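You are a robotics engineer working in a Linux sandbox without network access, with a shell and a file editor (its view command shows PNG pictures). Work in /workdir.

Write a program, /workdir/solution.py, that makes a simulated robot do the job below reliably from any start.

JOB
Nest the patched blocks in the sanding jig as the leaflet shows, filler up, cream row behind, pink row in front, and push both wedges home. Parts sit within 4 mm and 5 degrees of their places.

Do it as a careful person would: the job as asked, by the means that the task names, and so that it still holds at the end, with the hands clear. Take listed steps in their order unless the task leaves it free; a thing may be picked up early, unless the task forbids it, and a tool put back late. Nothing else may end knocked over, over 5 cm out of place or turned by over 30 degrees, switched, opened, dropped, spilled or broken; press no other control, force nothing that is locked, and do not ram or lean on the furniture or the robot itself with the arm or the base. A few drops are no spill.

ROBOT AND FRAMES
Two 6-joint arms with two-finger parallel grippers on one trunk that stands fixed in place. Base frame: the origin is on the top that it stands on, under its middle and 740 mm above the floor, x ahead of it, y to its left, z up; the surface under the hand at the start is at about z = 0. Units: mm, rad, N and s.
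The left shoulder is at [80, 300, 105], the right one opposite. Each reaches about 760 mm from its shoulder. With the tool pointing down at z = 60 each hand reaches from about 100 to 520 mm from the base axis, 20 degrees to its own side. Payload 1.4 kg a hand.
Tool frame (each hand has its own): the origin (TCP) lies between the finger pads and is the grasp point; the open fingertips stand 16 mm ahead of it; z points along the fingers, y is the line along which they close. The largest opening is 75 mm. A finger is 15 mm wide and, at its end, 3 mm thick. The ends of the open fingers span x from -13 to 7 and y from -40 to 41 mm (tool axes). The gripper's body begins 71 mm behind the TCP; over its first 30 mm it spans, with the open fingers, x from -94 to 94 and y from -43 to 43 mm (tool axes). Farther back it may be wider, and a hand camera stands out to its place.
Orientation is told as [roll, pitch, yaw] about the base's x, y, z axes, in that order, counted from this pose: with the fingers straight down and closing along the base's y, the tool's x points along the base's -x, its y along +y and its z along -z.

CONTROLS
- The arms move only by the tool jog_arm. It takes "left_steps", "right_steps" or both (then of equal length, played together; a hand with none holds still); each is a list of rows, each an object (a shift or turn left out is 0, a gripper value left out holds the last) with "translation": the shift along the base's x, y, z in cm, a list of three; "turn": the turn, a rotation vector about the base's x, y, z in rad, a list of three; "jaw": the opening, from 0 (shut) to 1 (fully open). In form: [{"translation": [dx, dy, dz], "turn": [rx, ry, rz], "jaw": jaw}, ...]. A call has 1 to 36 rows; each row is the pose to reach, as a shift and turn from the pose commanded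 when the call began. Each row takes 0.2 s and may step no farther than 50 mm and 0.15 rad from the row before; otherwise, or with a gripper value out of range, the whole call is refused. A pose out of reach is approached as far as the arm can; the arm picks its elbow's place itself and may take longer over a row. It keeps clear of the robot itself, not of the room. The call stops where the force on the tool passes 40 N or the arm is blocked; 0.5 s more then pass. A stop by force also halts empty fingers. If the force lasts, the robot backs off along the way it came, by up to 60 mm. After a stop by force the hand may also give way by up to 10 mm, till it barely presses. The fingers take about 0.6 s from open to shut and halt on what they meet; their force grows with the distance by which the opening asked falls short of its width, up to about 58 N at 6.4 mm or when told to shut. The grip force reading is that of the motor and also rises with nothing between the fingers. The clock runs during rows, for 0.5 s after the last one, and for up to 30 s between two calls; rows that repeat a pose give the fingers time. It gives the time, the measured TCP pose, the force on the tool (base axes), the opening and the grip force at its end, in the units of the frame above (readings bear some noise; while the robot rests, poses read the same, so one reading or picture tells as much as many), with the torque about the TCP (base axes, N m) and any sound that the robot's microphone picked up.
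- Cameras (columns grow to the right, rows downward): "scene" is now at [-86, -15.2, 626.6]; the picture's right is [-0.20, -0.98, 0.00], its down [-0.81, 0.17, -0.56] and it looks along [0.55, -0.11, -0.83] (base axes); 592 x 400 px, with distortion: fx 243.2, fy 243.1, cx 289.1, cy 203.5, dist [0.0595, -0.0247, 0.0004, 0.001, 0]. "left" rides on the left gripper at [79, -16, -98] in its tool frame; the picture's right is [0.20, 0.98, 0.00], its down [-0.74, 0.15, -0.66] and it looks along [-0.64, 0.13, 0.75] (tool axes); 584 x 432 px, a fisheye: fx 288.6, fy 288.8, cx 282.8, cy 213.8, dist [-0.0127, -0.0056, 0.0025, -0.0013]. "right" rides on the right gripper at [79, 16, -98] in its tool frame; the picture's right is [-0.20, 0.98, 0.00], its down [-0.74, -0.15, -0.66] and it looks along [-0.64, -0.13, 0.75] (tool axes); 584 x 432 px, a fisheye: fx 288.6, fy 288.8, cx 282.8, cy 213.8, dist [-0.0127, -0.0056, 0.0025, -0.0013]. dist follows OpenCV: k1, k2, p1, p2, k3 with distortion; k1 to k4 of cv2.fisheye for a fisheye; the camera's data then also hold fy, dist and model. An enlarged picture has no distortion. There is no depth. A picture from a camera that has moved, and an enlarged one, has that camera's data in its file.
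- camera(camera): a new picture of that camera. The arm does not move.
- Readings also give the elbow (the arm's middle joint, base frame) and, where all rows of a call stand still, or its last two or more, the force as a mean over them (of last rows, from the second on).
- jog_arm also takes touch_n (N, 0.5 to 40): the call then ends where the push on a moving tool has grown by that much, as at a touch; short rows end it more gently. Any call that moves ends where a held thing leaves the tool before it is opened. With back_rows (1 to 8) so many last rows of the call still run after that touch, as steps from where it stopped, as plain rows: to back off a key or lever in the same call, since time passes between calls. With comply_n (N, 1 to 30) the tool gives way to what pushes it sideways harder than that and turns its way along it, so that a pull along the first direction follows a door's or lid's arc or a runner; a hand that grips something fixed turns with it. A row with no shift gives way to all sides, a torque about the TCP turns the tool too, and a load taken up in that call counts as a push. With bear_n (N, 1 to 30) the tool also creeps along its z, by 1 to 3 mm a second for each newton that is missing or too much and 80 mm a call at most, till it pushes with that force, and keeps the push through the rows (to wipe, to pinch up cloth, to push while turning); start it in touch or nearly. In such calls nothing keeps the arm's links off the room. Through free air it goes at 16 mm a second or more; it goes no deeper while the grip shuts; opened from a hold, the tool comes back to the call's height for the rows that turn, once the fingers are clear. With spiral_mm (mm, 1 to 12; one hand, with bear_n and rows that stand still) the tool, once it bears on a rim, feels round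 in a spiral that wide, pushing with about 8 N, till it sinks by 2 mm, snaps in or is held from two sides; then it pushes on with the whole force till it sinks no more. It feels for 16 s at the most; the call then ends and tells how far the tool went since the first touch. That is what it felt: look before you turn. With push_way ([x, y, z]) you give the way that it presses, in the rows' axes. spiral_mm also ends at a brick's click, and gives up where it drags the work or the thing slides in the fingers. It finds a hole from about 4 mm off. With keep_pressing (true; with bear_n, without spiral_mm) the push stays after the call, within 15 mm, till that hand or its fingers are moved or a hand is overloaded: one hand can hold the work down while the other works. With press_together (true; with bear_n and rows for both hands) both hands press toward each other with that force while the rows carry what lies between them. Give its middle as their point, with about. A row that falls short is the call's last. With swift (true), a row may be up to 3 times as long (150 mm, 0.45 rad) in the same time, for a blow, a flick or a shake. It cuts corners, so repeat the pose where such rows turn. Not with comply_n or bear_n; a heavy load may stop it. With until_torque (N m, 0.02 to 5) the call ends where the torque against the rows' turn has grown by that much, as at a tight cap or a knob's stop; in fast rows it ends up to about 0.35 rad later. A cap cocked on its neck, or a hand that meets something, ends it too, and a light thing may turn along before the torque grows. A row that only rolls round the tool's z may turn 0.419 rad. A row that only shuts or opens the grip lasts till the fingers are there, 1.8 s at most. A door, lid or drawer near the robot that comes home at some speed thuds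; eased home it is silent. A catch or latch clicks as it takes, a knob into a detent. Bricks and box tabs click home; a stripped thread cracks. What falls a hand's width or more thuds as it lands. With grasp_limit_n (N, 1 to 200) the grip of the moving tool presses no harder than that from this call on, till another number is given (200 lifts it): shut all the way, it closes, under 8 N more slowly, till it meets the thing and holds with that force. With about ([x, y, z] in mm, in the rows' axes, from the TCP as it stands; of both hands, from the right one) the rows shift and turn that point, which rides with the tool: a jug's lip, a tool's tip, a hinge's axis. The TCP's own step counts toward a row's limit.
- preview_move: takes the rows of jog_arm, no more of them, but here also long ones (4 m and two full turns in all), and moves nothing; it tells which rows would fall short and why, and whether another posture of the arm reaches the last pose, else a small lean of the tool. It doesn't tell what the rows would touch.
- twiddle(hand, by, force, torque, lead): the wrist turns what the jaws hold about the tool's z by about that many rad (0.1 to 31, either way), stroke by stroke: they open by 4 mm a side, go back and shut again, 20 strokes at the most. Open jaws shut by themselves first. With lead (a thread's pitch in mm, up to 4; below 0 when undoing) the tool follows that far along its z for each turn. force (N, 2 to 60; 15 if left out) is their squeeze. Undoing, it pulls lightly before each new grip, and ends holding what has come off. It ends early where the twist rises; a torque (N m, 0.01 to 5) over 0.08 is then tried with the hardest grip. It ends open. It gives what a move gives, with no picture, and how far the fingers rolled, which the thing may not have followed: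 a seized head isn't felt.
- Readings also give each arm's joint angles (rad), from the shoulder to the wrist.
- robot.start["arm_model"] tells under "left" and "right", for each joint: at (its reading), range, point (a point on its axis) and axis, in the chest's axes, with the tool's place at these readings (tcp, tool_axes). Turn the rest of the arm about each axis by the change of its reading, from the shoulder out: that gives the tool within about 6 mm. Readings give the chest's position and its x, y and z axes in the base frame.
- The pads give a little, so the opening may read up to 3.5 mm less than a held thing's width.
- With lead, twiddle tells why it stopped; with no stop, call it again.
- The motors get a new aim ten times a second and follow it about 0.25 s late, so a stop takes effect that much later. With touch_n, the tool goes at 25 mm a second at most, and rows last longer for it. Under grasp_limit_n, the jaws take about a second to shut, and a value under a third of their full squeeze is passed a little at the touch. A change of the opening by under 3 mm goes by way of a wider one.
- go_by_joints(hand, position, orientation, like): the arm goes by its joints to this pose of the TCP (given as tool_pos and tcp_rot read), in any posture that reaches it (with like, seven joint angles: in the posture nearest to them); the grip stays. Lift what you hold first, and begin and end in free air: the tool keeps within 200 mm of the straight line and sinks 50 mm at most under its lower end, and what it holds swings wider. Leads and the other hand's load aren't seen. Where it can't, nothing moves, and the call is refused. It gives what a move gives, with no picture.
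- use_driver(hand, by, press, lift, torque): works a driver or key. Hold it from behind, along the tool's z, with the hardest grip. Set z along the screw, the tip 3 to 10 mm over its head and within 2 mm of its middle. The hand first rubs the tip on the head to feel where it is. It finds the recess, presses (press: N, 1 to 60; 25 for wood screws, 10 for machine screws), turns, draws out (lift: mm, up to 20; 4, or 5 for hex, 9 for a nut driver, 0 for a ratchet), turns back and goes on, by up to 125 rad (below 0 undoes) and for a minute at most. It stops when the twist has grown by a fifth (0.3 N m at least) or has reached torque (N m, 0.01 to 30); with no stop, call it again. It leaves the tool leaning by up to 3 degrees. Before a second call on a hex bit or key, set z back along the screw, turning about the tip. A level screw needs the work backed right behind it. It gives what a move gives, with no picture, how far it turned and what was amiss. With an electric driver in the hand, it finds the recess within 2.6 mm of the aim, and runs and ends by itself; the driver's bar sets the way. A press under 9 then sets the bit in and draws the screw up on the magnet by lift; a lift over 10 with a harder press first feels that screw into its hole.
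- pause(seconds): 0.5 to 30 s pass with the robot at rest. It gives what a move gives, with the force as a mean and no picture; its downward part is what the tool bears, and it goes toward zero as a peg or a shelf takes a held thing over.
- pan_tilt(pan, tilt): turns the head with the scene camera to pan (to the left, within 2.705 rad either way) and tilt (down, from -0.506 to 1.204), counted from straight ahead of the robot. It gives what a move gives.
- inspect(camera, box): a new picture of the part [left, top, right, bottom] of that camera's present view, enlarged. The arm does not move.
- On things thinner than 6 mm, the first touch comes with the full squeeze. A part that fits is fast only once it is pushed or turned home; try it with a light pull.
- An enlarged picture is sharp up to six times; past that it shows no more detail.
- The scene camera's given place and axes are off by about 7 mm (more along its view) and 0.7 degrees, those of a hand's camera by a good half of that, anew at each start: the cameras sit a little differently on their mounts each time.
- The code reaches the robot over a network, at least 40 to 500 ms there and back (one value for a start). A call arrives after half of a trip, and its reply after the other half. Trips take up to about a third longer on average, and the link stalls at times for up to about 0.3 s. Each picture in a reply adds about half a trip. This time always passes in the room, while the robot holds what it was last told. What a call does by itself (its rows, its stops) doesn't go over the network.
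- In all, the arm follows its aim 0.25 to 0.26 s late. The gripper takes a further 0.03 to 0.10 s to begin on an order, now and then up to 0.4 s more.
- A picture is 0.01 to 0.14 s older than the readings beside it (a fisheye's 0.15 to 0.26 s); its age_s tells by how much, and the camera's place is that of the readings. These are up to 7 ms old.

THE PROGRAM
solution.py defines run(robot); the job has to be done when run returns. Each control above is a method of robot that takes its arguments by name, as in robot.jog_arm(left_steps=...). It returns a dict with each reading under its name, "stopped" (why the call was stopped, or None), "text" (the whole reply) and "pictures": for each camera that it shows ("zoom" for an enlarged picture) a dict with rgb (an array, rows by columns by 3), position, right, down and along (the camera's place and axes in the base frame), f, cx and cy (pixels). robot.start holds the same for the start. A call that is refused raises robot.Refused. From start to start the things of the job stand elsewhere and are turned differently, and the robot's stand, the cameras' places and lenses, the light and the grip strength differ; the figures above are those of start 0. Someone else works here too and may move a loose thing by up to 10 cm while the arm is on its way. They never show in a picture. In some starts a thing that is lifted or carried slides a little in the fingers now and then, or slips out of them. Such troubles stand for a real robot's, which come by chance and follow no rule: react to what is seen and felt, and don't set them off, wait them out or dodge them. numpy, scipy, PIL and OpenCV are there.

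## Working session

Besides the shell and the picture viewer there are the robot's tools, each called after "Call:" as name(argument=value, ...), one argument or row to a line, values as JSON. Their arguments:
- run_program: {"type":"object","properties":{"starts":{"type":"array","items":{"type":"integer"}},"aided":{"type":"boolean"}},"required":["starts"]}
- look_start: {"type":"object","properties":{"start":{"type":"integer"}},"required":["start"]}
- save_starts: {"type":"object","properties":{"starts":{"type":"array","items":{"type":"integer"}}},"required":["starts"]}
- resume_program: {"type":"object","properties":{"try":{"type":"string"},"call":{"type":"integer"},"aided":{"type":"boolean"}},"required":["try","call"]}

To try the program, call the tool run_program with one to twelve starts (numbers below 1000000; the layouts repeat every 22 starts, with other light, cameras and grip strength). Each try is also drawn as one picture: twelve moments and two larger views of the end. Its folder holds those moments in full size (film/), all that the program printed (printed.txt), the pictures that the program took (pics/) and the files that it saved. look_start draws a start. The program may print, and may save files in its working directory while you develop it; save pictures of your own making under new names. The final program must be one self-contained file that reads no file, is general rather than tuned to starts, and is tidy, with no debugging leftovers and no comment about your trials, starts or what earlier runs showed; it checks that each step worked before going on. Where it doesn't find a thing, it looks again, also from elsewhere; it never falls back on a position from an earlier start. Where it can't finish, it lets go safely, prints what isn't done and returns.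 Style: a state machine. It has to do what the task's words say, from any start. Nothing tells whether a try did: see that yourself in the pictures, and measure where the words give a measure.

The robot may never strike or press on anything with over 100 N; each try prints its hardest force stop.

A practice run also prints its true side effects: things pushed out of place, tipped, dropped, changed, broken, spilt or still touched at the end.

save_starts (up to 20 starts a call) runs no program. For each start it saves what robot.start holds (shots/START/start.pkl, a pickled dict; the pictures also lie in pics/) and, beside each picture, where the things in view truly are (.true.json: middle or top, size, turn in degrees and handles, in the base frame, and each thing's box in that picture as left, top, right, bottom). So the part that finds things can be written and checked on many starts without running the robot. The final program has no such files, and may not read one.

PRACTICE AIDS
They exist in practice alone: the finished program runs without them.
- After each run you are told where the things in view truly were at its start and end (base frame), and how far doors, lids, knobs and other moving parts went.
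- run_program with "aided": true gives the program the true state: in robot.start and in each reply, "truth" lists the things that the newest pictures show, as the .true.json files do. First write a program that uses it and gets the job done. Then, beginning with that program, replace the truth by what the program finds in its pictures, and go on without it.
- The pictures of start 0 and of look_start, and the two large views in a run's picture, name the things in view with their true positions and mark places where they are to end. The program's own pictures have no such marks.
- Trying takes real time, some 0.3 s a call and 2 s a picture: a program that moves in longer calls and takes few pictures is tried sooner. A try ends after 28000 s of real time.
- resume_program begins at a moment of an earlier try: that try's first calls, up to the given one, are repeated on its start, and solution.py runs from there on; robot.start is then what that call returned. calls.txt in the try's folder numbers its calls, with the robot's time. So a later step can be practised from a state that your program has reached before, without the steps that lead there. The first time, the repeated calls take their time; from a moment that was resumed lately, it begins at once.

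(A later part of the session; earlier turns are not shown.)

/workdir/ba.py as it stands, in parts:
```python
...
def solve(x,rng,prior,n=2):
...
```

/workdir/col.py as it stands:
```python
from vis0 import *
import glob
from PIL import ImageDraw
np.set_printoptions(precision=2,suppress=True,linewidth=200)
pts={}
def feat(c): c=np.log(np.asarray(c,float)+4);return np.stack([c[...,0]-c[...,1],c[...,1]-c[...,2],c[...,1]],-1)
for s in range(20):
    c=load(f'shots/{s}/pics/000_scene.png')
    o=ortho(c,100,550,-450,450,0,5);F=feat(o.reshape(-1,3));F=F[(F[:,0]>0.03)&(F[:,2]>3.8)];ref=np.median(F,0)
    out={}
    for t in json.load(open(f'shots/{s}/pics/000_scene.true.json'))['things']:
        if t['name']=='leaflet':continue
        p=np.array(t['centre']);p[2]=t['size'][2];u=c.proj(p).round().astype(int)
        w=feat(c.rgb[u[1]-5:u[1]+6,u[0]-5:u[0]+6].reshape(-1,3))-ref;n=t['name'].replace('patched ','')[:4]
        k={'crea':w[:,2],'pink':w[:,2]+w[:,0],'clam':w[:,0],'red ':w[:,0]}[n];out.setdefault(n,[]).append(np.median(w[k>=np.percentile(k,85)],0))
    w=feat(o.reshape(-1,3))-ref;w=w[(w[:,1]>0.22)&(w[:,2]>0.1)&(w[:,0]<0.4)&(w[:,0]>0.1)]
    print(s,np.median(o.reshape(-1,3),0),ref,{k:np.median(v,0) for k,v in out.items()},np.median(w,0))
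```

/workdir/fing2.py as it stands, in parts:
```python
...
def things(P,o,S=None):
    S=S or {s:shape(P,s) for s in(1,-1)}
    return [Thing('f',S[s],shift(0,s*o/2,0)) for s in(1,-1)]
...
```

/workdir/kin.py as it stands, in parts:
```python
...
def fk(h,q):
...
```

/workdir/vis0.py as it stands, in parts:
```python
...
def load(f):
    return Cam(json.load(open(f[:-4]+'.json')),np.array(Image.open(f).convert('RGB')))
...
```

View /workdir/v/a.png

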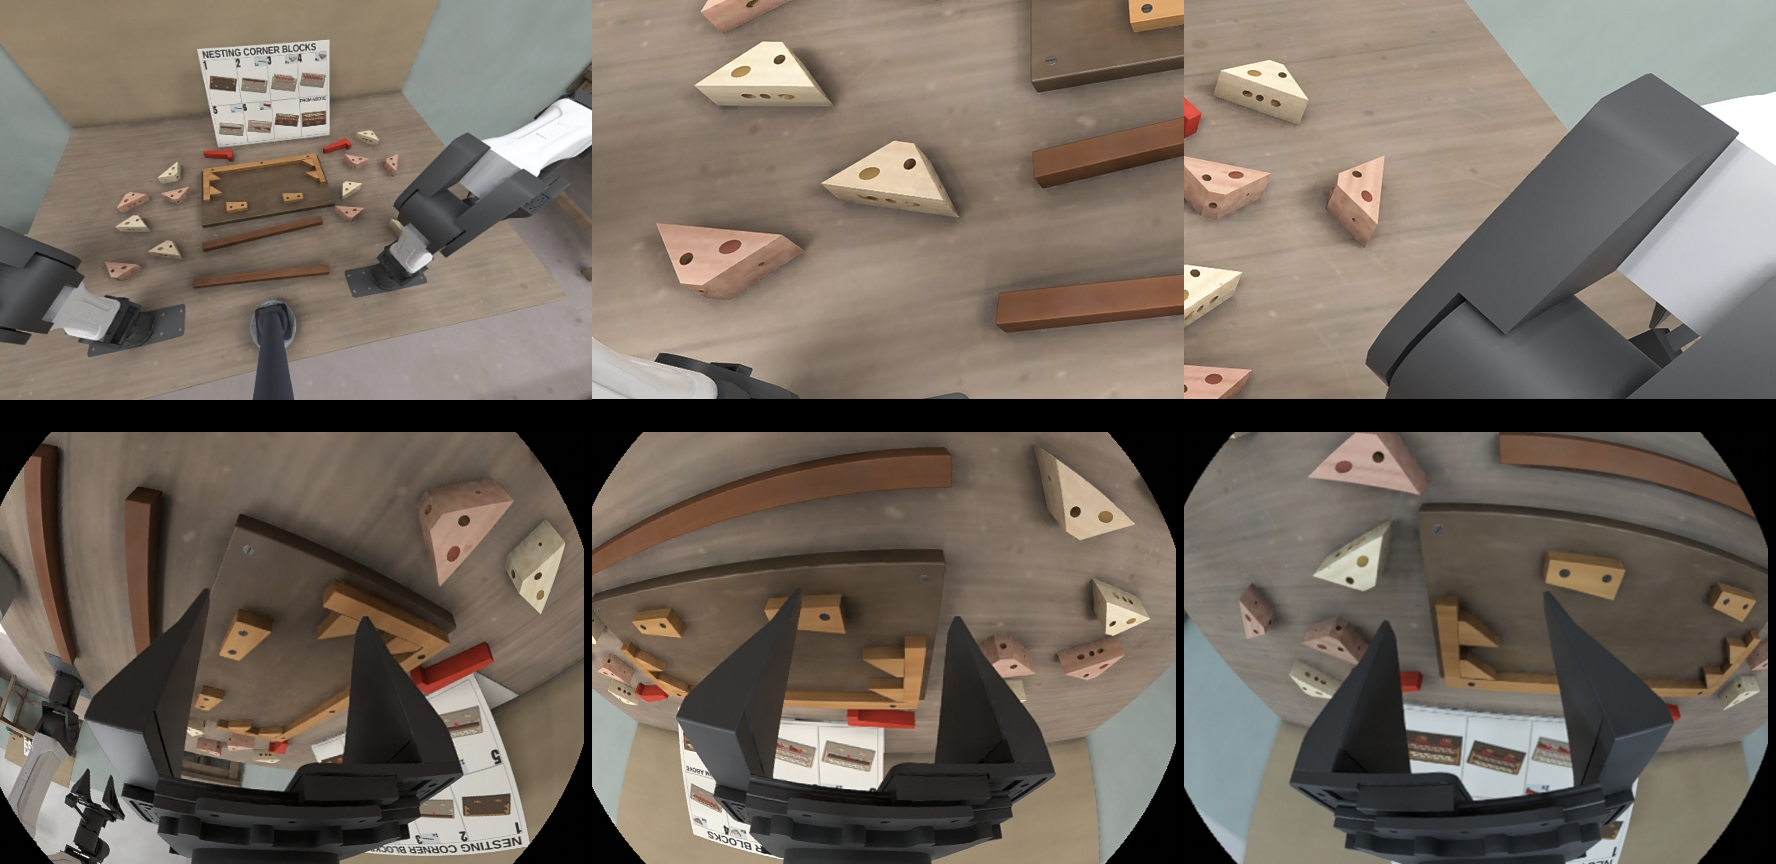

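View /workdir/v/b.png

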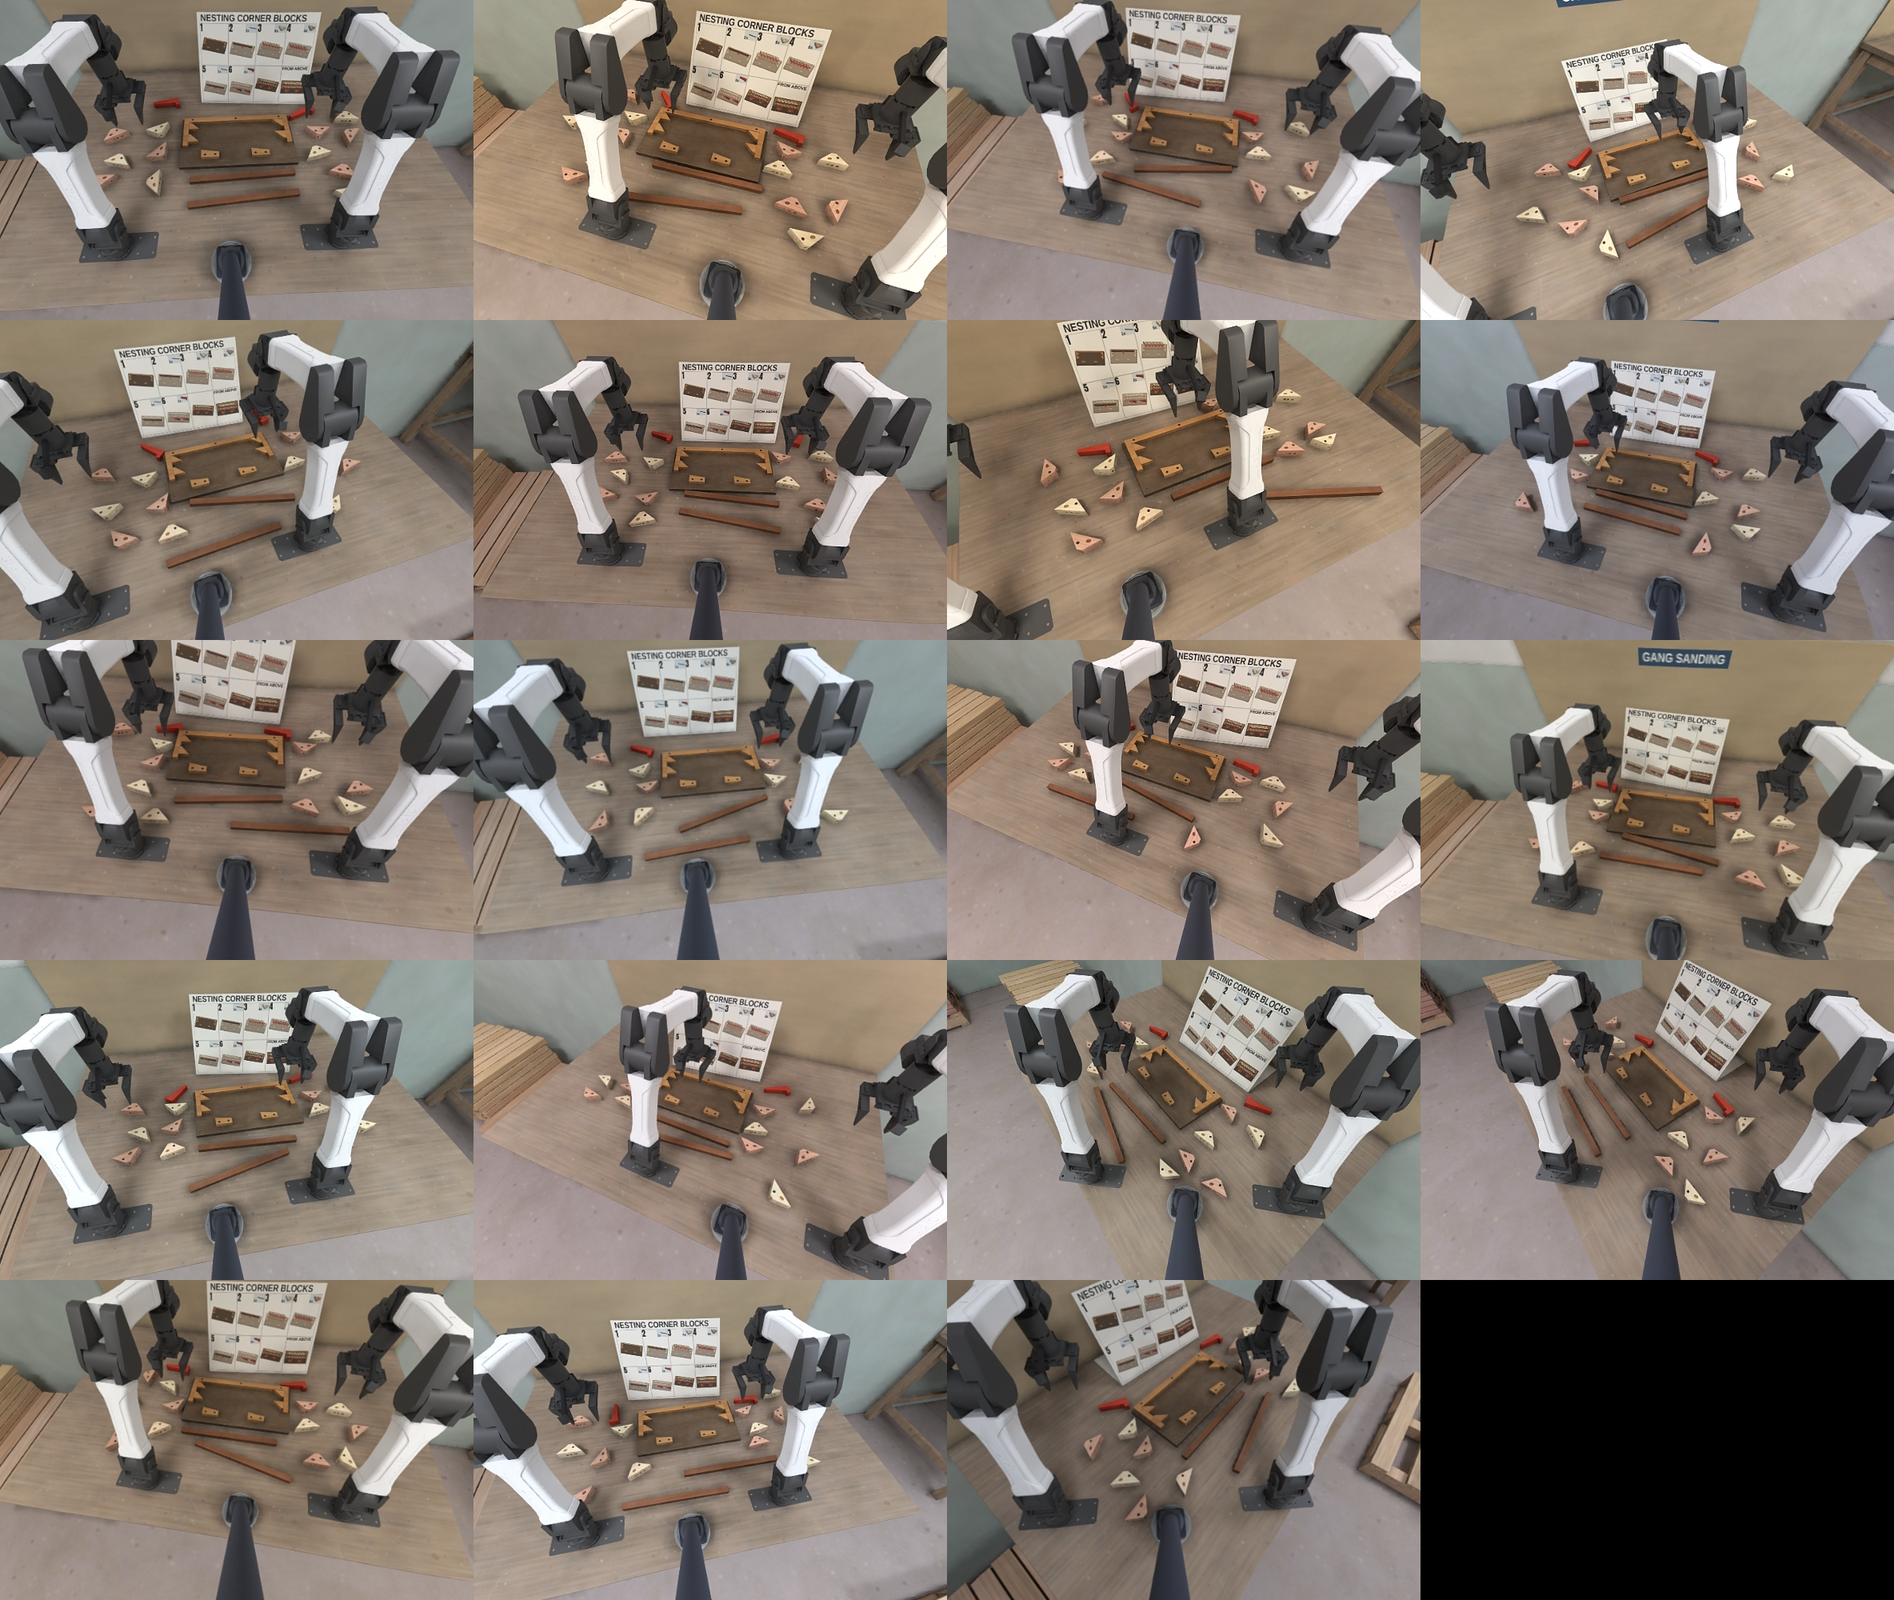

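```bash
cd /workdir; export OMP_NUM_THREADS=1 OPENBLAS_NUM_THREADS=1; time python3 cal2.py 2>&1 | head -12; cat runs/007_start0/calls.txt | head -12; python3 -c "
import pickle
L=pickle.load(open('runs/007_start0/log.pkl','rb'))
print(L[0][3].keys()); print(L[1][3].keys()); print(L[2][3]); 
s=pickle.load(open('shots/0/start.pkl','rb'));print(s['text'][:1500])
"
```

```text
[1.18 1.47 1.36 0.42 0.23 0.16] [1.13 1.39 1.31 0.4  0.23 0.15]
['off', 'base'] [0.65 0.97 0.48 0.16 0.16 0.14] [0.62 0.99 0.46 0.17 0.15 0.14]
['off', 'base', 'grav'] [0.54 0.81 0.41 0.12 0.14 0.14] [0.55 0.81 0.37 0.11 0.12 0.14]
['off', 'base', 'grav', 'tool'] [0.52 0.78 0.39 0.1  0.13 0.14] [0.49 0.78 0.35 0.1  0.1  0.14]
['off', 'base', 'grav', 'tool', 'back'] [0.54 0.77 0.38 0.1  0.12 0.12] [0.48 0.77 0.36 0.09 0.1  0.12]
['off', 'base', 'grav', 'tool', 'back', 'side'] [0.54 0.77 0.39 0.1  0.12 0.12] [0.49 0.77 0.37 0.09 0.1  0.12]
['off', 'base', 'grav', 'tool', 'back', 'side', 'links'] [0.55 0.79 0.38 0.1  0.12 0.12] [0.49 0.78 0.36 0.09 0.1  0.12]
['off', 'base', 'grav', 'tool', 'back', 'side', 'links', 'gsign'] [0.54 0.79 0.38 0.1  0.13 0.13] [0.48 0.78 0.36 0.09 0.1  0.13]
Traceback (most recent call last):
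  File "/workdir/cal2.py", line 40, in <module>
    import matplotlib;matplotlib.use('Agg');import matplotlib.pyplot as plt
    ^^^^^^^^^^^^^^^^^
1 1.6 s jog_arm
2 2.0 s camera
3 2.5 s inspect
4 4.6 s jog_arm
5 5.0 s camera
6 5.5 s inspect
7 7.6 s jog_arm
8 8.0 s camera
9 8.5 s inspect
10 10.6 s jog_arm
11 10.9 s camera
12 11.5 s inspect
dict_keys(['stopped', 't', 'left_tool_pos', 'left_tcp_rot', 'left_wrist_force', 'left_torque', 'left_opening', 'left_grasp_force', 'left_joint angles', 'left_elbow', 'right_tool_pos', 'right_tcp_rot', 'right_wrist_force', 'right_torque', 'right_opening', 'right_grasp_force', 'right_joint angles', 'right_elbow', 'chest position', 'chest axes', 'head pan, tilt', 'truth', 'arm_model', 'pictures'])
dict_keys(['stopped', 't', 'left_tool_pos', 'left_tcp_rot', 'left_wrist_force', 'left_mean force', 'left_torque', 'left_opening', 'left_grasp_force', 'left_joint angles', 'left_elbow', 'right_tool_pos', 'right_tcp_rot', 'right_wrist_force', 'right_mean force', 'right_torque', 'right_opening', 'right_grasp_force', 'right_joint angles', 'right_elbow', "left joints allow a turn about the tool's z of", 'chest position', 'chest axes', 'head pan, tilt', 'truth', 'pictures'])
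{'stopped': None, 'taken': '', 'truth': [{'name': 'patched cream block', 'centre': [240.0, 245.0, 16.0], 'size': [84.0, 36.0, 31.0], 'yaw': -109.0, 'tilt': 0, 'foot_top_z': [0.0, 31.0]}, {'name': 'patched cream block', 'centre': [339.0, 340.0, 16.0], 'size': [84.0, 36.0, 31.0], 'yaw': -102.0, 'tilt': 0, 'foot_top_z': [0.0, 31.0]}, {'name': 'patched cream block', 'centre': [341.0, -294.0, 16.0], 'size': [84.0, 36.0, 31.0], 'yaw': -65.0, 'tilt': 0, 'foot_top_z': [0.0, 31.0]}, {'name': 'patched cream block', 'centre': [508.0, 249.0, 16.0], 'size': [84.0, 36.0, 31.0], 'yaw': 137.0, 'tilt': 0, 'foot_top_z': [0.0, 31.0]}, {'name': 'patched cream block', 'centre': [560.0, -449.0, 16.0], 'size': [84.0, 36.0, 31.0], 'yaw': -130.0, 'tilt': 0, 'foot_top_z': [0.0, 31.0]}, {'name': 'patched pink block', 'centre': [249.0, -268.0, 16.0], 'size': [84.0, 36.0, 31.0], 'yaw': 74.0, 'tilt': 0, 'foot_top_z': [0.0, 31.0]}, {'name': 'patched pink block', 'centre': [200.0, 355.0, 16.0], 'size': [84.0, 36.0, 31.0], 'yaw': 73.0, 'tilt': 0, 'foot_top_z': [0.0, 31.0]}, {'name': 'patched pink block', 'centre': [414.0, -470.0, 16.0], 'size': [84.0, 36.0, 31.0], 'yaw': -29.0, 'tilt': 0, 'foot_top_z': [0.0, 31.0]}, {'name': 'patched pink block', 'centre': [412.0, 231.0, 16.0], 'size': [84.0, 36.0, 31.0], 'yaw': 97.0, 'tilt': 0, 'foot_top_z': [0.0, 31.0]}, {'name': 'patched pink block', 'centre': [443.0, -357.0, 16.0], 'size': [84.0, 36.0, 31.0], 'yaw': 63.0, 'tilt': 0, 'foot_top_z': [0.0, 31.0]}, {'name': 'patched pink block', 'centre': [427.0, 361.0, 16.0], 'size': [84.0, 36.0, 31.0], 'yaw': -65.0, 'tilt': 0, 'foot_top_z': [0.0, 31.0]}, {'name': 'clamp bar', 'centre': [119.0, 9.0, 10.0], 'size': [342.0, 20.0, 20.0], 'yaw': -95.0, 'tilt': 0, 'foot_top_z': [0.0, 20.0]}, {'name': 'clamp bar', 'centre': [239.0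, -13.0, 10.0], 'size': [342.0, 20.0, 20.0], 'yaw': -87.0, 'tilt': 0, 'foot_top_z': [0.0, 20.0]}, {'name': 'red wedge', 'centre': [570.0, 103.0, 12.0], 'size': [100.0, 38.0, 24.0], 'yaw': -96.0, 'tilt': 0, 'foot_top_z': [0.0, 24.0]}, {'name': 'red wedge', 'centre': [530.0, -320.0, 12.0], 'size': [100.0, 38.0, 24.0], 'yaw': -70.0, 'tilt': 0, 'foot_top_z': [0.0, 24.0]}, {'name': 'leaflet', 'centre': [713.0, -109.0, 133.0], 'size': [420.0, 193.0, 265.0], 'yaw': -92.0, 'tilt': 0, 'foot_top_z': [0.0, 265.0]}], 'pictures': {'left': {'position': array([320.1, 281.1, 228.9]), 'right': array([-0.2062,  0.9785, -0.0074]), 'down': array([0.7333, 0.1596, 0.6609]), 'along': array([ 0.6479,  0.1308, -0.7504]), 'f': 288.6, 'cx': 282.8, 'cy': 213.8, 'fy': 288.8, 'dist': array([-0.0127, -0.0056,  0.0025, -0.0013]), 'model': 'fisheye', 'age_s': 0.205}}}
t: 0.0
left_tool_pos: [399.0, 296.9, 131.5]
left_tcp_rot: [-0.007, -0.005, 0.003]
left_wrist_force: [0.1, 0.5, -0.2]
left_torque: [0.02, 0.01, 0.0]
left_opening: 74.8
left_grasp_force: 0.1
left_joint angles: [0.005, 0.433, 0.0, 1.269, 1.433, 1.564, 0.009]
left_elbow: [189.0, 300.8, 347.9]
right_tool_pos: [398.2, -297.7, 131.2]
right_tcp_rot: [0.003, 0.0, -0.005]
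right_wrist_force: [-0.1, 0.0, -0.3]
right_torque: [0.0, 0.01, 0.02]
right_opening: 75.1
right_grasp_force: 0.0
right_joint angles: [0.003, 0.435, 0.0, 1.271, 1.436, 1.567, 0.009]
right_elbow: [190.0, -301.1, 346.5]
chest position: [-0.0, -0.1, 105.0]
chest axes: [[1.0, 0.0, 0.0], [0.0, 1.0, 0.0], [0.0, 0.0, 1.0]]
head pan, tilt: [-0.202, 0.977]
real	0m3.920s
user	0m3.486s
sys	0m0.170s
```

```bash
cd /workdir; mkdir -p old; mv ba.py ba2.py cal.py col.py fing2.py m1.py s2.py old/ 2>/dev/null; cp -r src old/src0; cp solution.py old/collect.py
cat > src/a_geom.py <<'EOF'
import cv2
import numpy as np
from scipy.optimize import linear_sum_assignment
from scipy.spatial import ConvexHull
from scipy.spatial.transform import Rotation

DEG = np.pi / 180


# ---------------------------------------------------------------- poses (4 x 4, mm)

def shift(x=0.0, y=0.0, z=0.0):
    pose = np.eye(4)
    pose[:3, 3] = x, y, z
    return pose


def turn(x=0.0, y=0.0, z=0.0):
    """The turn by the rotation vector (x, y, z)."""
    pose = np.eye(4)
    pose[:3, :3] = cv2.Rodrigues(np.array([x, y, z], float))[0]
    return pose


def planar(x, y, yaw, z=0.0):
    return shift(x, y, z) @ turn(z=yaw)


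def inverse(pose):
    back = np.eye(4)
    back[:3, :3] = pose[:3, :3].T
    back[:3, 3] = -pose[:3, :3].T @ pose[:3, 3]
    return back


def apply(pose, points):
    return np.asarray(points, float) @ pose[:3, :3].T + pose[:3, 3]


def nudged(pose, step):
    """The pose shifted by step[:3] and turned about its own origin by step[3:] (outer axes)."""
    new = turn(*step[3:]) @ pose
    new[:3, 3] = pose[:3, 3] + step[:3]
    return new


def step_between(old, new):
    """The step that nudges old to new."""
    rotvec = Rotation.from_matrix(new[:3, :3] @ old[:3, :3].T).as_rotvec()
    return np.r_[new[:3, 3] - old[:3, 3], rotvec]


def apart(a, b):
    """The distance and the angle between two poses."""
    step = step_between(a, b)
    return np.linalg.norm(step[:3]), np.linalg.norm(step[3:])


def lever(offset):
    """Takes a body's step at one point to its step at a point that far off."""
    matrix = np.eye(6)
    matrix[:3, 3:] = np.cross(np.eye(3), offset).T
    return matrix


def line(a, b, pitch):
    """Poses from a (left out) to b, at most pitch mm apart; a turn counts at 300 mm a radian."""
    step = step_between(a, b)
    count = int(max(np.linalg.norm(step[:3]), 300 * np.linalg.norm(step[3:])) / pitch) + 1
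    return [nudged(a, step * (k + 1) / count) for k in range(count)]


def raised(pose, height):
    return shift(z=height) @ pose


def yaw_of(pose):
    return np.arctan2(pose[1, 0], pose[0, 0])


def tilt_of(pose):
    return np.arccos(np.clip(pose[2, 2], -1, 1))


def levelled(pose, z):
    return planar(pose[0, 3], pose[1, 3], yaw_of(pose), z)


def wrap(angle):
    return (angle + np.pi) % (2 * np.pi) - np.pi


def spread(mm_xy, mm_z, deg_tilt, deg_yaw):
    """A covariance of pose steps."""
    return np.diag(np.square([mm_xy, mm_xy, mm_z, deg_tilt * DEG, deg_tilt * DEG, deg_yaw * DEG]) + 1e-12)


def draws(covariance, count):
    """Trial steps that cover a covariance, the first of them being none."""
    unit = np.random.default_rng(0).normal(size=(count, 6))
    unit[0] = 0
    return unit @ np.linalg.cholesky(covariance).T


def lattice(*axes):
    """All combinations of the values on the axes, one to a row."""
    return np.stack(np.meshgrid(*axes, indexing="ij"), -1).reshape(-1, len(axes)).astype(float)


# ---------------------------------------------------------------- shapes

def box(x0, x1, y0, y1):
    return [(x0, y0), (x1, y0), (x1, y1), (x0, y1)]


def prism(outline, z0, z1):
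    return np.array([[(x, y, z) for x, y in outline] for z in (z0, z1)], float)


class Shape:
    """Convex solids, each a lower and an upper ring of corners, with samples along their edges.

    Plain solids have no samples. Ovals (x, y, z, long radius, short radius, yaw) are marks on top.
    """

    def __init__(self, solids, plain=(), ovals=(), pitch=2.5):
        self.solids = list(solids) + list(plain)
        self.faces = [np.unique(ConvexHull(s.reshape(-1, 3)).equations.round(6), axis=0)
                      for s in self.solids]
        self.corners = np.concatenate([s.reshape(-1, 3) for s in self.solids])
        self.low, self.high = self.corners.min(0), self.corners.max(0)
        self.height = self.high[2]
        self.radius = np.linalg.norm(self.corners, axis=1).max()
        rows = []
        for k, solid in enumerate(solids):
            own = np.concatenate(list(self._edges(solid, pitch)))
            for faces in self.faces[:k] + self.faces[k + 1:len(solids)]:
                own = own[(own[:, :3] @ faces[:, :3].T + faces[:, 3]).max(1) > 0.7]
            rows.append(own)
        self.rim = np.concatenate(rows)[:, :3]
        for x, y, z, a, b, yaw in ovals:
            t = np.linspace(0, 2 * np.pi, int(2 * (a + b)), endpoint=False)[:, None]
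            c, s, one = np.cos(t), np.sin(t), np.ones_like(t)
            rows.append(np.hstack([apply(planar(x, y, yaw, z), np.hstack([a * c, b * s, 0 * t])),
                                   apply(turn(z=yaw), np.hstack([-a * s, b * c, 0 * t])),
                                   one * [0, 0, 1, 0, 0, 1, 0.6]]))
        self.ovals = ovals
        rows = np.concatenate(rows)
        self.points = rows[:, :3]
        self.tangents = rows[:, 3:6] / np.linalg.norm(rows[:, 3:6], axis=1, keepdims=True)
        self.sides = rows[:, 6:12].reshape(-1, 2, 3)
        self.weights = rows[:, 12]

    @staticmethod
    def _edges(solid, pitch):
        low, high = solid
        count, middle = len(low), solid.mean((0, 1))

        def normal(a, b, on_face):
            n = np.cross(a, b)
            return n / np.linalg.norm(n) * np.sign(n @ (on_face - middle))

        walls = [normal(high[(i + 1) % count] - low[i], high[i] - low[(i + 1) % count],
                        solid[:, [i, (i + 1) % count]].mean((0, 1))) for i in range(count)]
        foot, top = (normal(r[2] - r[0], r[3] - r[1], r.mean(0)) for r in solid)
        for i in range(count):
            j = (i + 1) % count
            for a, b, n1, n2, weight in ((high[i], high[j], top, walls[i], 1.0),
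                                         (low[i], high[i], walls[i - 1], walls[i], 0.7),
                                         (low[i], low[j], foot, walls[i], 0.3)):
                n = max(1, int(np.linalg.norm(b - a) / pitch))
                at = a + (b - a) * ((np.arange(n) + 0.5) / n)[:, None]
                yield np.hstack([at, np.tile(np.r_[b - a, n1, n2, weight], (n, 1))])

    def gap(self, points):
        """A lower bound of each point's distance from the shape; below 0 inside it."""
        return np.min([(points @ f[:, :3].T + f[:, 3]).max(-1) for f in self.faces], axis=0)

    def hides(self, eye, points):
        """Which points lie behind the shape as seen from the eye (all in the shape's frame)."""
        hidden = np.zeros(len(points), bool)
        for faces in self.faces:
            start = faces[:, :3] @ eye + faces[:, 3] + 0.2
            drop = start - (points @ faces[:, :3].T + faces[:, 3] + 0.2)
            cross = start / np.where(np.abs(drop) < 1e-9, 1e-9, drop)
            enter = np.where(drop > -1e-9, cross, 0).max(1)
            leave = np.where(drop <= -1e-9, cross, 1).min(1)
            hidden |= np.maximum(enter, 0) < np.minimum(leave, 1)
        return hidden


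class Thing:
    def __init__(self, kind, shape, pose):
        self.kind, self.shape, self.pose = kind, shape, pose

    def at(self, pose):
        return Thing(self.kind, self.shape, pose)

    def gap(self, points):
        return self.shape.gap(apply(inverse(self.pose), points))

    def least_gap(self, points, limit):
        """The least distance of the points from the thing, if it is under the limit."""
        local = apply(inverse(self.pose), points)
        near = local[((local > self.shape.low - limit) & (local < self.shape.high + limit)).all(1)]
        return min(limit, self.shape.gap(near).min()) if len(near) else limit


def clearance(points, things, limit):
    """The least distance of the points from all the things, up to the limit."""
    low, high = points.min(0) - limit, points.max(0) + limit
    near = [thing for thing in things
            if np.linalg.norm(np.clip(thing.pose[:3, 3], low, high) - thing.pose[:3, 3]) < thing.shape.radius]
    return min([thing.least_gap(points, limit) for thing in near], default=limit)
EOF
cat > src/b_model.py <<'EOF'
from a_geom import *


# ---------------------------------------------------------------- the parts and the jig

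FOOT = 1.0      # lower edges are eased, so they show this much above what they stand on
BOARD = 18.0    # top of the jig's board
FENCE = 32.0    # top of its fence, rails, teeth and cleats

BLOCK = Shape([prism([(-41.9, -17.9), (41.9, -17.9), (7, 17.9), (-7, 17.9)], FOOT, 31)],
              ovals=[(10.5, 3, 31, 3.9, 3.9, 0), (-13, -7, 31, 6.5, 4.5, 20 * DEG)])
BAR = Shape([prism(box(-171, 171, -10, 10), FOOT, 20)], pitch=3)
WEDGE = Shape([prism([(-50, 19), (-50, 7), (34, -7), (34, 19)], FOOT, 24), prism(box(34, 50, -19, 19), FOOT, 24)])
SHAPES = {"cream": BLOCK, "pink": BLOCK, "bar": BAR, "wedge": WEDGE}
COUNTS = {"cream": 6, "pink": 6, "bar": 2, "wedge": 2}


def jig_shape():
    """The origin lies on the table under the middle of the fence's face; x is back, y is left."""
    outlines = [box(0, 20, -190, 190), box(-107, 0, 172, 190), box(-107, 0, -190, -172)]
    for a, b in ((-2.3, -34), (-58.2, -90.1)):
        outlines += [[(a, 172), (a, 165), (b, 134.2), (b, 172)], [(a, -172), (a, -134.2), (b, -165.1), (b, -172)]]
    for left, right in ((125, 65), (-45, -105)):
        outlines.append([(-158.2, left), (-127.5, left), (-137.5, right), (-158.2, right)])
    screws = [(10.3, y) for y in (-160, 0, 160)] + [(-148, y) for y in (112, 78, -58, -92)]
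    return Shape([prism(outline, BOARD + FOOT, FENCE) for outline in outlines],
                 plain=[prism(box(-197, 24, -195, 195), 0, BOARD)],
                 ovals=[(x, y, FENCE, 4, 4, 0) for x, y in screws], pitch=3)


def leaflet_shape():
    """The origin lies in the middle of the card's foot."""
    def slab(depth):
        return np.array([prism(box(0, depth, -210, 210), 0, 0)[0], prism(box(135, 137, -210, 210), 265, 265)[0]])

    return Shape([slab(2)], plain=[slab(195)], pitch=8)


JIG, LEAFLET = jig_shape(), leaflet_shape()


class Place:
    """Where a part belongs, in the jig's frame."""

    def __init__(self, name, kind, x, y, yaw):
        self.name, self.kind, self.pose = name, kind, planar(x, y, yaw * DEG, BOARD)


def row_of(kind, x, order):
    return [Place(f"{kind} block {k + 1} from the left", kind, x, 124.25 - 49.7 * k, -90 if k % 2 else 90)
            for k in order]


MIDDLE_BAR, FRONT_BAR = Place("middle bar", "bar", -46, 0, 90), Place("front bar", "bar", -102, 0, 90)
CREAM_ROW, PINK_ROW = row_of("cream", -18, (0, 1, 5, 4, 3, 2)), row_of("pink", -74, (5, 4, 0, 1, 2, 3))
WEDGES = [Place("left wedge", "wedge", -131, 95.5, -90), Place("right wedge", "wedge", -131, -74.5, -90)]
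PLACES = [MIDDLE_BAR] + CREAM_ROW + PINK_ROW + [FRONT_BAR] + WEDGES


# ---------------------------------------------------------------- the robot

SIDES = {"left": 1, "right": -1}
UPPER_ARM, FOREARM, CRANK, WRIST = 264.0, np.hypot(245, 60), np.arctan2(60, 245), 74.0
TCP_FROM_WRIST = np.array([44.0, 0.0, 166.25])
JOINT_LOW = np.array([-2.583, -1.536, 0.035, -1.536, 0.035, -2.059])
JOINT_HIGH = np.array([3.019, 2.059, 3.054, 1.536, 3.107, 2.059])
DOWN = np.diag([-1.0, 1.0, -1.0, 1.0])
TIP = 16.0      # the fingertips stand this far ahead of the TCP
WIDEST = 75.0


def arm_base(side):
    return np.array([60.0, 300.0 * side, 0.0])


def arm_frames(side, q):
    """The frames after each of the six joints, and the tool's."""
    waist = shift(*arm_base(side)) @ turn(z=-side * q[0])
    shoulder = waist @ shift(20, 0, 105) @ turn(y=q[1])
    elbow = shoulder @ shift(z=UPPER_ARM) @ turn(y=q[2])
    pitch = elbow @ shift(-60, 0, 245) @ turn(y=q[3] - np.pi)
    yaw = pitch @ shift(z=-WRIST) @ turn(x=side * (q[4] - np.pi / 2))
    roll = yaw @ turn(z=side * q[5])
    return waist, shoulder, elbow, pitch, yaw, roll, roll @ DOWN @ shift(*TCP_FROM_WRIST)


def tool_at(side, q):
    return arm_frames(side, q)[-1]


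def joints_for(side, tools):
    """The joint angles for one or many tool poses; not a number where the arm is too short."""
    tools = np.asarray(tools)
    axes = tools[..., :3, :3] @ DOWN[:3, :3]
    wrist = tools[..., :3, 3] - tools[..., :3, :3] @ TCP_FROM_WRIST - arm_base(side)
    bearing = np.arctan2(wrist[..., 1], wrist[..., 0])
    c, s = np.cos(bearing)[..., None], np.sin(bearing)[..., None]
    ahead, across = c * axes[..., 0, :] + s * axes[..., 1, :], c * axes[..., 1, :] - s * axes[..., 0, :]
    pitch = np.arctan2(ahead[..., 2], axes[..., 2, 2])
    out = np.hypot(wrist[..., 0], wrist[..., 1]) - 20 + WRIST * np.sin(pitch)
    up = wrist[..., 2] - 105 + WRIST * np.cos(pitch)
    cosine = (out ** 2 + up ** 2 - UPPER_ARM ** 2 - FOREARM ** 2) / (2 * UPPER_ARM * FOREARM)
    bend = np.arccos(np.where(np.abs(cosine) <= 1, cosine, np.nan))
    lift = np.arctan2(out, up) - np.arctan2(FOREARM * np.sin(bend), UPPER_ARM + FOREARM * np.cos(bend))
    return np.stack([-side * bearing, lift, bend + CRANK, pitch + np.pi - lift - bend - CRANK,
                     np.pi / 2 - side * np.arcsin(np.clip(across[..., 2], -1, 1)),
                     side * np.arctan2(across[..., 0], across[..., 1])], -1)


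def room_in_joints(side, tools):
    """How far (rad) the joints stay from their limits and the elbow from straight; -1 out of reach."""
    q = joints_for(side, tools)
    room = np.minimum(np.minimum(q - JOINT_LOW, JOINT_HIGH - q).min(-1), (q[..., 2] - CRANK - 0.2) / 2)
    return np.nan_to_num(room, nan=-1.0)


def camera_mount(side):
    mount = shift(78.7, -15.9 * side, -97.5)
    axes = [[0.2029 * side, 0.9792, 0], [-0.7384, 0.153 * side, -0.6568], [-0.6432, 0.1333 * side, 0.754]]
    mount[:3, :3] = Rotation.from_matrix(np.transpose(axes)).as_matrix()
    return mount


def finger_shape(sign):
    sections = [(5.9, -5.05, 0.1, 2.87, 16), (6, -17.5, 0.07, 5.32, 2.05),
                (6.2, -29.8, 0.9, 7.6, -11.5), (6.4, -54.65, 2.56, 18.96, -39.3)]
    rings = [[(near, sign * outer, z), (near, sign * inner, z), (far, sign * inner, z),
              (0.6 * far + 0.4 * near, sign * outer, z)] for near, far, inner, outer, z in sections]
    carriage = prism(box(-55, 7, sign * 1, sign * 27), -62, -38)
    shape = Shape([np.array([root, end]) for end, root in zip(rings, rings[1:])], plain=[carriage], pitch=2)
    shape.weights = np.where(shape.points[:, 2] > -36, 1.0, 0.0)
    return shape


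def bar_of(x, y, z):
    return Shape([prism(box(*x, *y), *z)], pitch=20)


FINGERS = {sign: finger_shape(sign) for sign in (1, -1)}
PALM = bar_of((-94, 12), (-50, 50), (-170, -60))
CAMERA_CASE = bar_of((10, 98), (-43, 43), (-130, -71))
LINKS = [bar_of((-48, 58), (-48, 48), (0, 140)), bar_of((-48, 48), (-50, 50), (-20, 305)),
         bar_of((-100, 25), (-45, 45), (-40, 275)), bar_of((-42, 42), (-45, 45), (-110, 35))]
PLINTHS = [Thing("plinth", bar_of((-42, 42), (-105, 105), (0, 8)), shift(*arm_base(side))) for side in (1, -1)]
MAST = Thing("mast", Shape([prism(box(-60, 60, -60, 60), 0, 45), prism(box(-35, 30, -30, 30), 45, 600)]), shift(-60))


def fingers_of(tool, opening):
    return [Thing("finger", FINGERS[sign], tool @ shift(y=sign * opening / 2)) for sign in (1, -1)]


def hand_of(tool, opening):
    return fingers_of(tool, opening) + [Thing("palm", PALM, tool), Thing("camera", CAMERA_CASE, tool)]


def links_of(side, q):
    return [Thing("link", shape, frame) for shape, frame in zip(LINKS, arm_frames(side, q))]
EOF
cat > src/c_view.py <<'EOF'
from b_model import *


# ---------------------------------------------------------------- pictures and edge fitting

class View:
    """One picture with its lens, the camera's believed pose and a mask of what is of no use."""

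    def __init__(self, picture, pose=None):
        self.rgb = np.ascontiguousarray(picture["rgb"])
        self.focal = np.array([picture["f"], picture.get("fy", picture["f"])], float)
        self.centre = np.array([picture["cx"], picture["cy"]], float)
        self.model, self.dist = picture.get("model"), picture.get("dist")
        self.told = np.eye(4)
        axes = np.array([picture["right"], picture["down"], picture["along"]], float).T
        self.told[:3, :3] = Rotation.from_matrix(axes).as_matrix()
        self.told[:3, 3] = picture["position"]
        self.pose = self.told if pose is None else pose
        self.smooth = cv2.GaussianBlur(self.rgb.astype(np.float32), (0, 0), 0.6)
        self.masked = np.zeros(self.rgb.shape[:2], np.uint8)
        if self.model == "fisheye":
            rim = cv2.morphologyEx((self.rgb.max(2) < 12).astype(np.uint8), cv2.MORPH_OPEN, np.ones((15, 15)))
            self.masked = cv2.dilate(rim, np.ones((13, 13)))
        self.masked[:2] = self.masked[-2:] = self.masked[:, :2] = self.masked[:, -2:] = 1

    def project(self, points):
        local = (points - self.pose[:3, 3]) @ self.pose[:3, :3]
        k = self.dist
        if self.model == "fisheye":
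            r = np.hypot(local[..., 0], local[..., 1]) + 1e-9
            t = np.minimum(np.arctan2(r, local[..., 2]), 1.6)
            s = t * t
            flat = local[..., :2] * (t * (1 + s * (k[0] + s * (k[1] + s * (k[2] + s * k[3])))) / r)[..., None]
        else:
            flat = local[..., :2] / np.maximum(local[..., 2:], 1e-3)
            if self.model == "radial":
                x, y = flat[..., 0], flat[..., 1]
                s = np.minimum(x * x + y * y, 2.6)
                gain = 1 + s * (k[0] + s * (k[1] + s * k[4]))
                flat = np.stack([x * gain + 2 * k[2] * x * y + k[3] * (s + 2 * x * x),
                                 y * gain + 2 * k[3] * x * y + k[2] * (s + 2 * y * y)], -1)
        return np.clip(flat * self.focal + self.centre, -9999, 9999)

    def usable(self, pixels):
        rows, cols = self.masked.shape
        at = np.rint(pixels).astype(int)
        return self.masked[np.clip(at[..., 1], 0, rows - 1), np.clip(at[..., 0], 0, cols - 1)] == 0

    def colours(self, pixels):
        """The picture's colours at an n x m array of pixels."""
        at = pixels.astype(np.float32)
        return cv2.remap(self.smooth, at[..., 0], at[..., 1], cv2.INTER_LINEAR, borderMode=cv2.BORDER_REPLICATE)

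    def cover(self, things):
        """The pixels that the things take up."""
        cover = np.zeros_like(self.masked)
        shares = np.linspace(0, 1, 9)[:, None, None, None]
        for thing in things:
            for solid in thing.shape.solids:
                corners = apply(thing.pose, solid.reshape(-1, 3))
                points = (corners + shares * (corners[:, None] - corners)).reshape(-1, 3)
                points = points[(points - self.pose[:3, 3]) @ self.pose[:3, 2] > 10]
                if len(points):
                    cv2.fillConvexPoly(cover, cv2.convexHull(np.rint(self.project(points)).astype(np.int32)), 1)
        return cover

    def mask_out(self, things, margin=3):
        self.masked |= cv2.dilate(self.cover(things), np.ones((2 * margin + 1,) * 2))

    def shows(self, points, things):
        """Which points are in the picture and not behind one of the things."""
        eye, seen = self.pose[:3, 3], self.usable(self.project(points))
        for thing in things:
            rays, to = points[seen] - eye, thing.pose[:3, 3] - eye
            share = np.clip(rays @ to / (rays * rays).sum(1), 0, 1)
            near = np.flatnonzero(seen)[np.linalg.norm(to - rays * share[:, None], axis=1) < thing.shape.radius]
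            if len(near):
                back = inverse(thing.pose)
                seen[near] = ~thing.shape.hides(apply(back, eye), apply(back, points[near]))
        return seen

    def edges(self, things, others=(), outline_only=False):
        """The edge samples of the things that show: points, tangents, weights, whose they are."""
        columns = []
        for k, thing in enumerate(things):
            shape = thing.shape
            sight = apply(inverse(thing.pose), self.pose[:3, 3]) - shape.points
            facing = np.einsum("nij,nj->ni", shape.sides, sight) / np.linalg.norm(sight, axis=1)[:, None]
            most, least = facing.max(1), facing.min(1)
            keep = (most > 0.12) & (shape.weights > 0) & ((least < 0) | (least > (2 if outline_only else 0.08)))
            columns.append((apply(thing.pose, shape.points[keep]), shape.tangents[keep] @ thing.pose[:3, :3].T,
                            shape.weights[keep], np.full(keep.sum(), k)))
        columns = [np.concatenate(column) for column in zip(*columns)]
        seen = self.shows(columns[0], list(things) + [other for other in others if other not in things])
        return [column[seen] for column in columns]

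    def trace(self, points, tangents):
        """Where edge samples lie in the picture, their normals there, and how much each counts."""
        pixels = self.project(points)
        along = self.project(points + 0.2 * tangents) - pixels
        length = np.linalg.norm(along, axis=1) + 1e-9
        return pixels, along[:, ::-1] * [-1, 1] / length[:, None], np.minimum(1, length / 0.15) * self.usable(pixels)

    def contrast(self, pixels, normals, reach, step=0.5):
        """Colour contrast across each edge sample, at offsets of up to reach pixels."""
        offsets = np.arange(-reach - 2 * step, reach + 2.01 * step, step)
        across = pixels[:, None] + normals[:, None] * offsets[:, None]
        along = normals[:, None, ::-1] * [-1, 1]
        profile = sum(self.colours(across + k * along) for k in (-1.2, 0, 1.2)) / 3
        change = profile[:, 2:] - profile[:, :-2]
        grey = change.mean(2, keepdims=True)
        return offsets[1:-1], np.sqrt(3 * grey[..., 0] ** 2 + 4 * ((change - grey) ** 2).sum(2))

    def find_edges(self, pixels, normals, reach):
        """Offset and strength of the best edge near each sample."""
        offsets, strength = self.contrast(pixels, normals, reach)
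        inner = strength[:, 1:-1]
        peak = (inner >= strength[:, :-2]) & (inner > strength[:, 2:])
        merit = peak * np.sqrt(inner) * np.exp(-0.9 * (offsets[1:-1] / reach) ** 2)
        rows, k = np.arange(len(pixels)), merit.argmax(1) + 1
        a, b, c = strength[rows, k - 1], strength[rows, k], strength[rows, k + 1]
        found = offsets[k] + 0.5 * np.clip(0.5 * (a - c) / np.minimum(a - 2 * b + c, -1e-6), -1, 1)
        return found, b * peak.any(1)

    def slopes(self, points, pixels, normals, about):
        """How each sample moves along its normal per step of its body about the given point."""
        grad = np.stack([((self.project(points + 0.05 * axis) - pixels) * normals).sum(1) / 0.05
                         for axis in np.eye(3)], 1)
        return np.hstack([grad, np.cross(points - about, grad)])

    def support(self, things, others=(), outline_only=False):
        """For each thing, the weight of its edges that the picture bears out and of all that show."""
        points, tangents, weights, whose = self.edges(things, others, outline_only)
        if not len(points):
            return np.zeros((2, len(things)))
        pixels, normals, counts = self.trace(points, tangents)
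        found, strength = self.find_edges(pixels, normals, 2.5)
        borne = (np.abs(found) < 1.2) & (strength > 5)
        return np.array([np.bincount(whose, weights * counts * share, len(things)) for share in (borne, 1)])


def agreement(views, things, others=(), outline_only=False):
    """The share of the things' visible edges that the views bear out, and their weight."""
    borne, shown = sum(view.support(things, others, outline_only) for view in views).sum(1)
    return borne / max(shown, 1e-6), shown


EDGE_NOISE = 1.2


def edge_equations(view, points, tangents, weights, about, reach):
    """Slopes, offsets and weights of the edge samples as they are found in the view."""
    if not len(points):
        return np.zeros((0, 6)), np.zeros(0), np.zeros(0)
    pixels, normals, counts = view.trace(points, tangents)
    found, strength = view.find_edges(pixels, normals, reach)
    return view.slopes(points, pixels, normals, about), found, weights * counts * np.clip((strength - 3) / 12, 0, 1)


def refine(pose, prior, covariance, equations, reaches):
    """Robust fit of a pose to edges. equations(pose, reach, afresh) searches them in each round."""
    stiffness = np.linalg.inv(covariance)
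    for k, reach in enumerate(reaches):
        rows = equations(pose, reach, k in (0, len(reaches) - 2))
        slopes, found, weights = (np.concatenate(column) for column in zip(*rows))
        off, step = step_between(prior, pose), np.zeros(6)
        for softness in (0.6, 0.3, 0.2):
            trust = weights / (1 + ((found - slopes @ step) / (softness * reach)) ** 2) ** 2 / EDGE_NOISE ** 2
            normal = slopes.T @ (slopes * trust[:, None]) + stiffness
            step = np.linalg.solve(normal, slopes.T @ (trust * found) - stiffness @ off)
        pose = nudged(pose, step)
    return pose, np.linalg.inv(normal)


def fit_thing(views, thing, others, covariance, reaches=(5, 3, 2, 2), prior=None):
    """Move the thing to where the views show it. Returns the covariance of its pose."""
    samples = {}

    def equations(pose, reach, afresh):
        thing.pose = pose
        for view in views if afresh else ():
            points, tangents, weights, _ = view.edges([thing], others)
            samples[view] = apply(inverse(pose), points), tangents @ pose[:3, :3], weights
        return [edge_equations(view, apply(pose, points), tangents @ pose[:3, :3].T, weights, pose[:3, 3], reach)
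                for view, (points, tangents, weights) in samples.items()]

    thing.pose, left = refine(thing.pose, thing.pose if prior is None else prior, covariance, equations, reaches)
    return left


def fit_camera(views, things, others, covariance, reaches=(5, 3, 2, 2), prior=None, outline_only=False):
    """Move the camera that took all the views to where they fit the things (one list for each view)."""
    samples = {}

    def equations(pose, reach, afresh):
        for view, own in zip(views, things):
            view.pose = pose
            if afresh:
                samples[view] = view.edges(own, others, outline_only)[:3]
        rows = [edge_equations(view, *samples[view], pose[:3, 3], reach) for view in views]
        return [(-slopes, found, weights) for slopes, found, weights in rows]

    start = views[0].pose
    pose, left = refine(start, start if prior is None else prior, covariance, equations, reaches)
    for view in views:
        view.pose = pose
    return left


def best_steps(view, things, others, about, steps, count=1, blur=1.5, outline_only=False):
    """Of many trial steps of the things about a point, those that lay most edges on contrast."""
    points, tangents, weights, _ = view.edges(things, others, outline_only)
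    if len(points) < 5:
        return np.zeros((1, 6))
    some = slice(None, None, 1 + len(points) // 400)
    pixels, normals, counts = view.trace(points[some], tangents[some])
    moves = view.slopes(points[some], pixels, normals, about).astype(np.float32) @ steps.T.astype(np.float32)
    reach = min(70, int(np.abs(moves).max()) + 2)
    offsets, strength = view.contrast(pixels, normals, reach, step=1.0)
    strength = np.sqrt(np.clip(strength - 4, 0, 50)).astype(np.float32)
    strength *= view.usable(pixels[:, None] + normals[:, None] * offsets[:, None])
    strength = cv2.GaussianBlur(strength, (int(blur * 3) * 2 + 1, 1), blur)
    at = np.clip(np.rint(moves - offsets[0]).astype(np.int32), 0, len(offsets) - 1)
    scores = (weights[some] * counts) @ np.take_along_axis(strength, at, 1)
    chosen = []
    while len(chosen) < count and scores.max() >= 0:
        chosen.append(scores.argmax())
        scores[np.abs(moves - moves[:, chosen[-1:]]).mean(0) < 2 * blur] = -1
    return steps[chosen]
EOF
cat > t_kin.py <<'EOF'
import sys;sys.path.insert(0,'src')
from c_view import *
import kin
rng=np.random.default_rng(0)
for h,s in SIDES.items():
    for _ in range(200):
        q=np.array([0,.4,1.4,.8,1.57,0])+rng.uniform(-.7,.7,6)
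        T=tool_at(s,q);p,R=kin.fk(h,q)
        assert np.allclose(T[:3,3],p) and np.allclose(T[:3,:3],R)
        if not np.allclose(joints_for(s,T),q,atol=1e-6): print(q,joints_for(s,T))
print(tool_at(1,[-1.2,-0.3,1.9,1.2,np.pi/2,0]).round(2), len(JIG.points),len(BLOCK.points),len(FINGERS[1].points))
EOF
python3 t_kin.py
```

```text
[[-3.4000e-01 -9.3000e-01  1.2000e-01  1.4249e+02]
 [-8.8000e-01  3.6000e-01  3.1000e-01  5.1218e+02]
 [-3.3000e-01  0.0000e+00 -9.4000e-01  1.6892e+02]
 [ 0.0000e+00  0.0000e+00  0.0000e+00  1.0000e+00]] 1372 237 200
```

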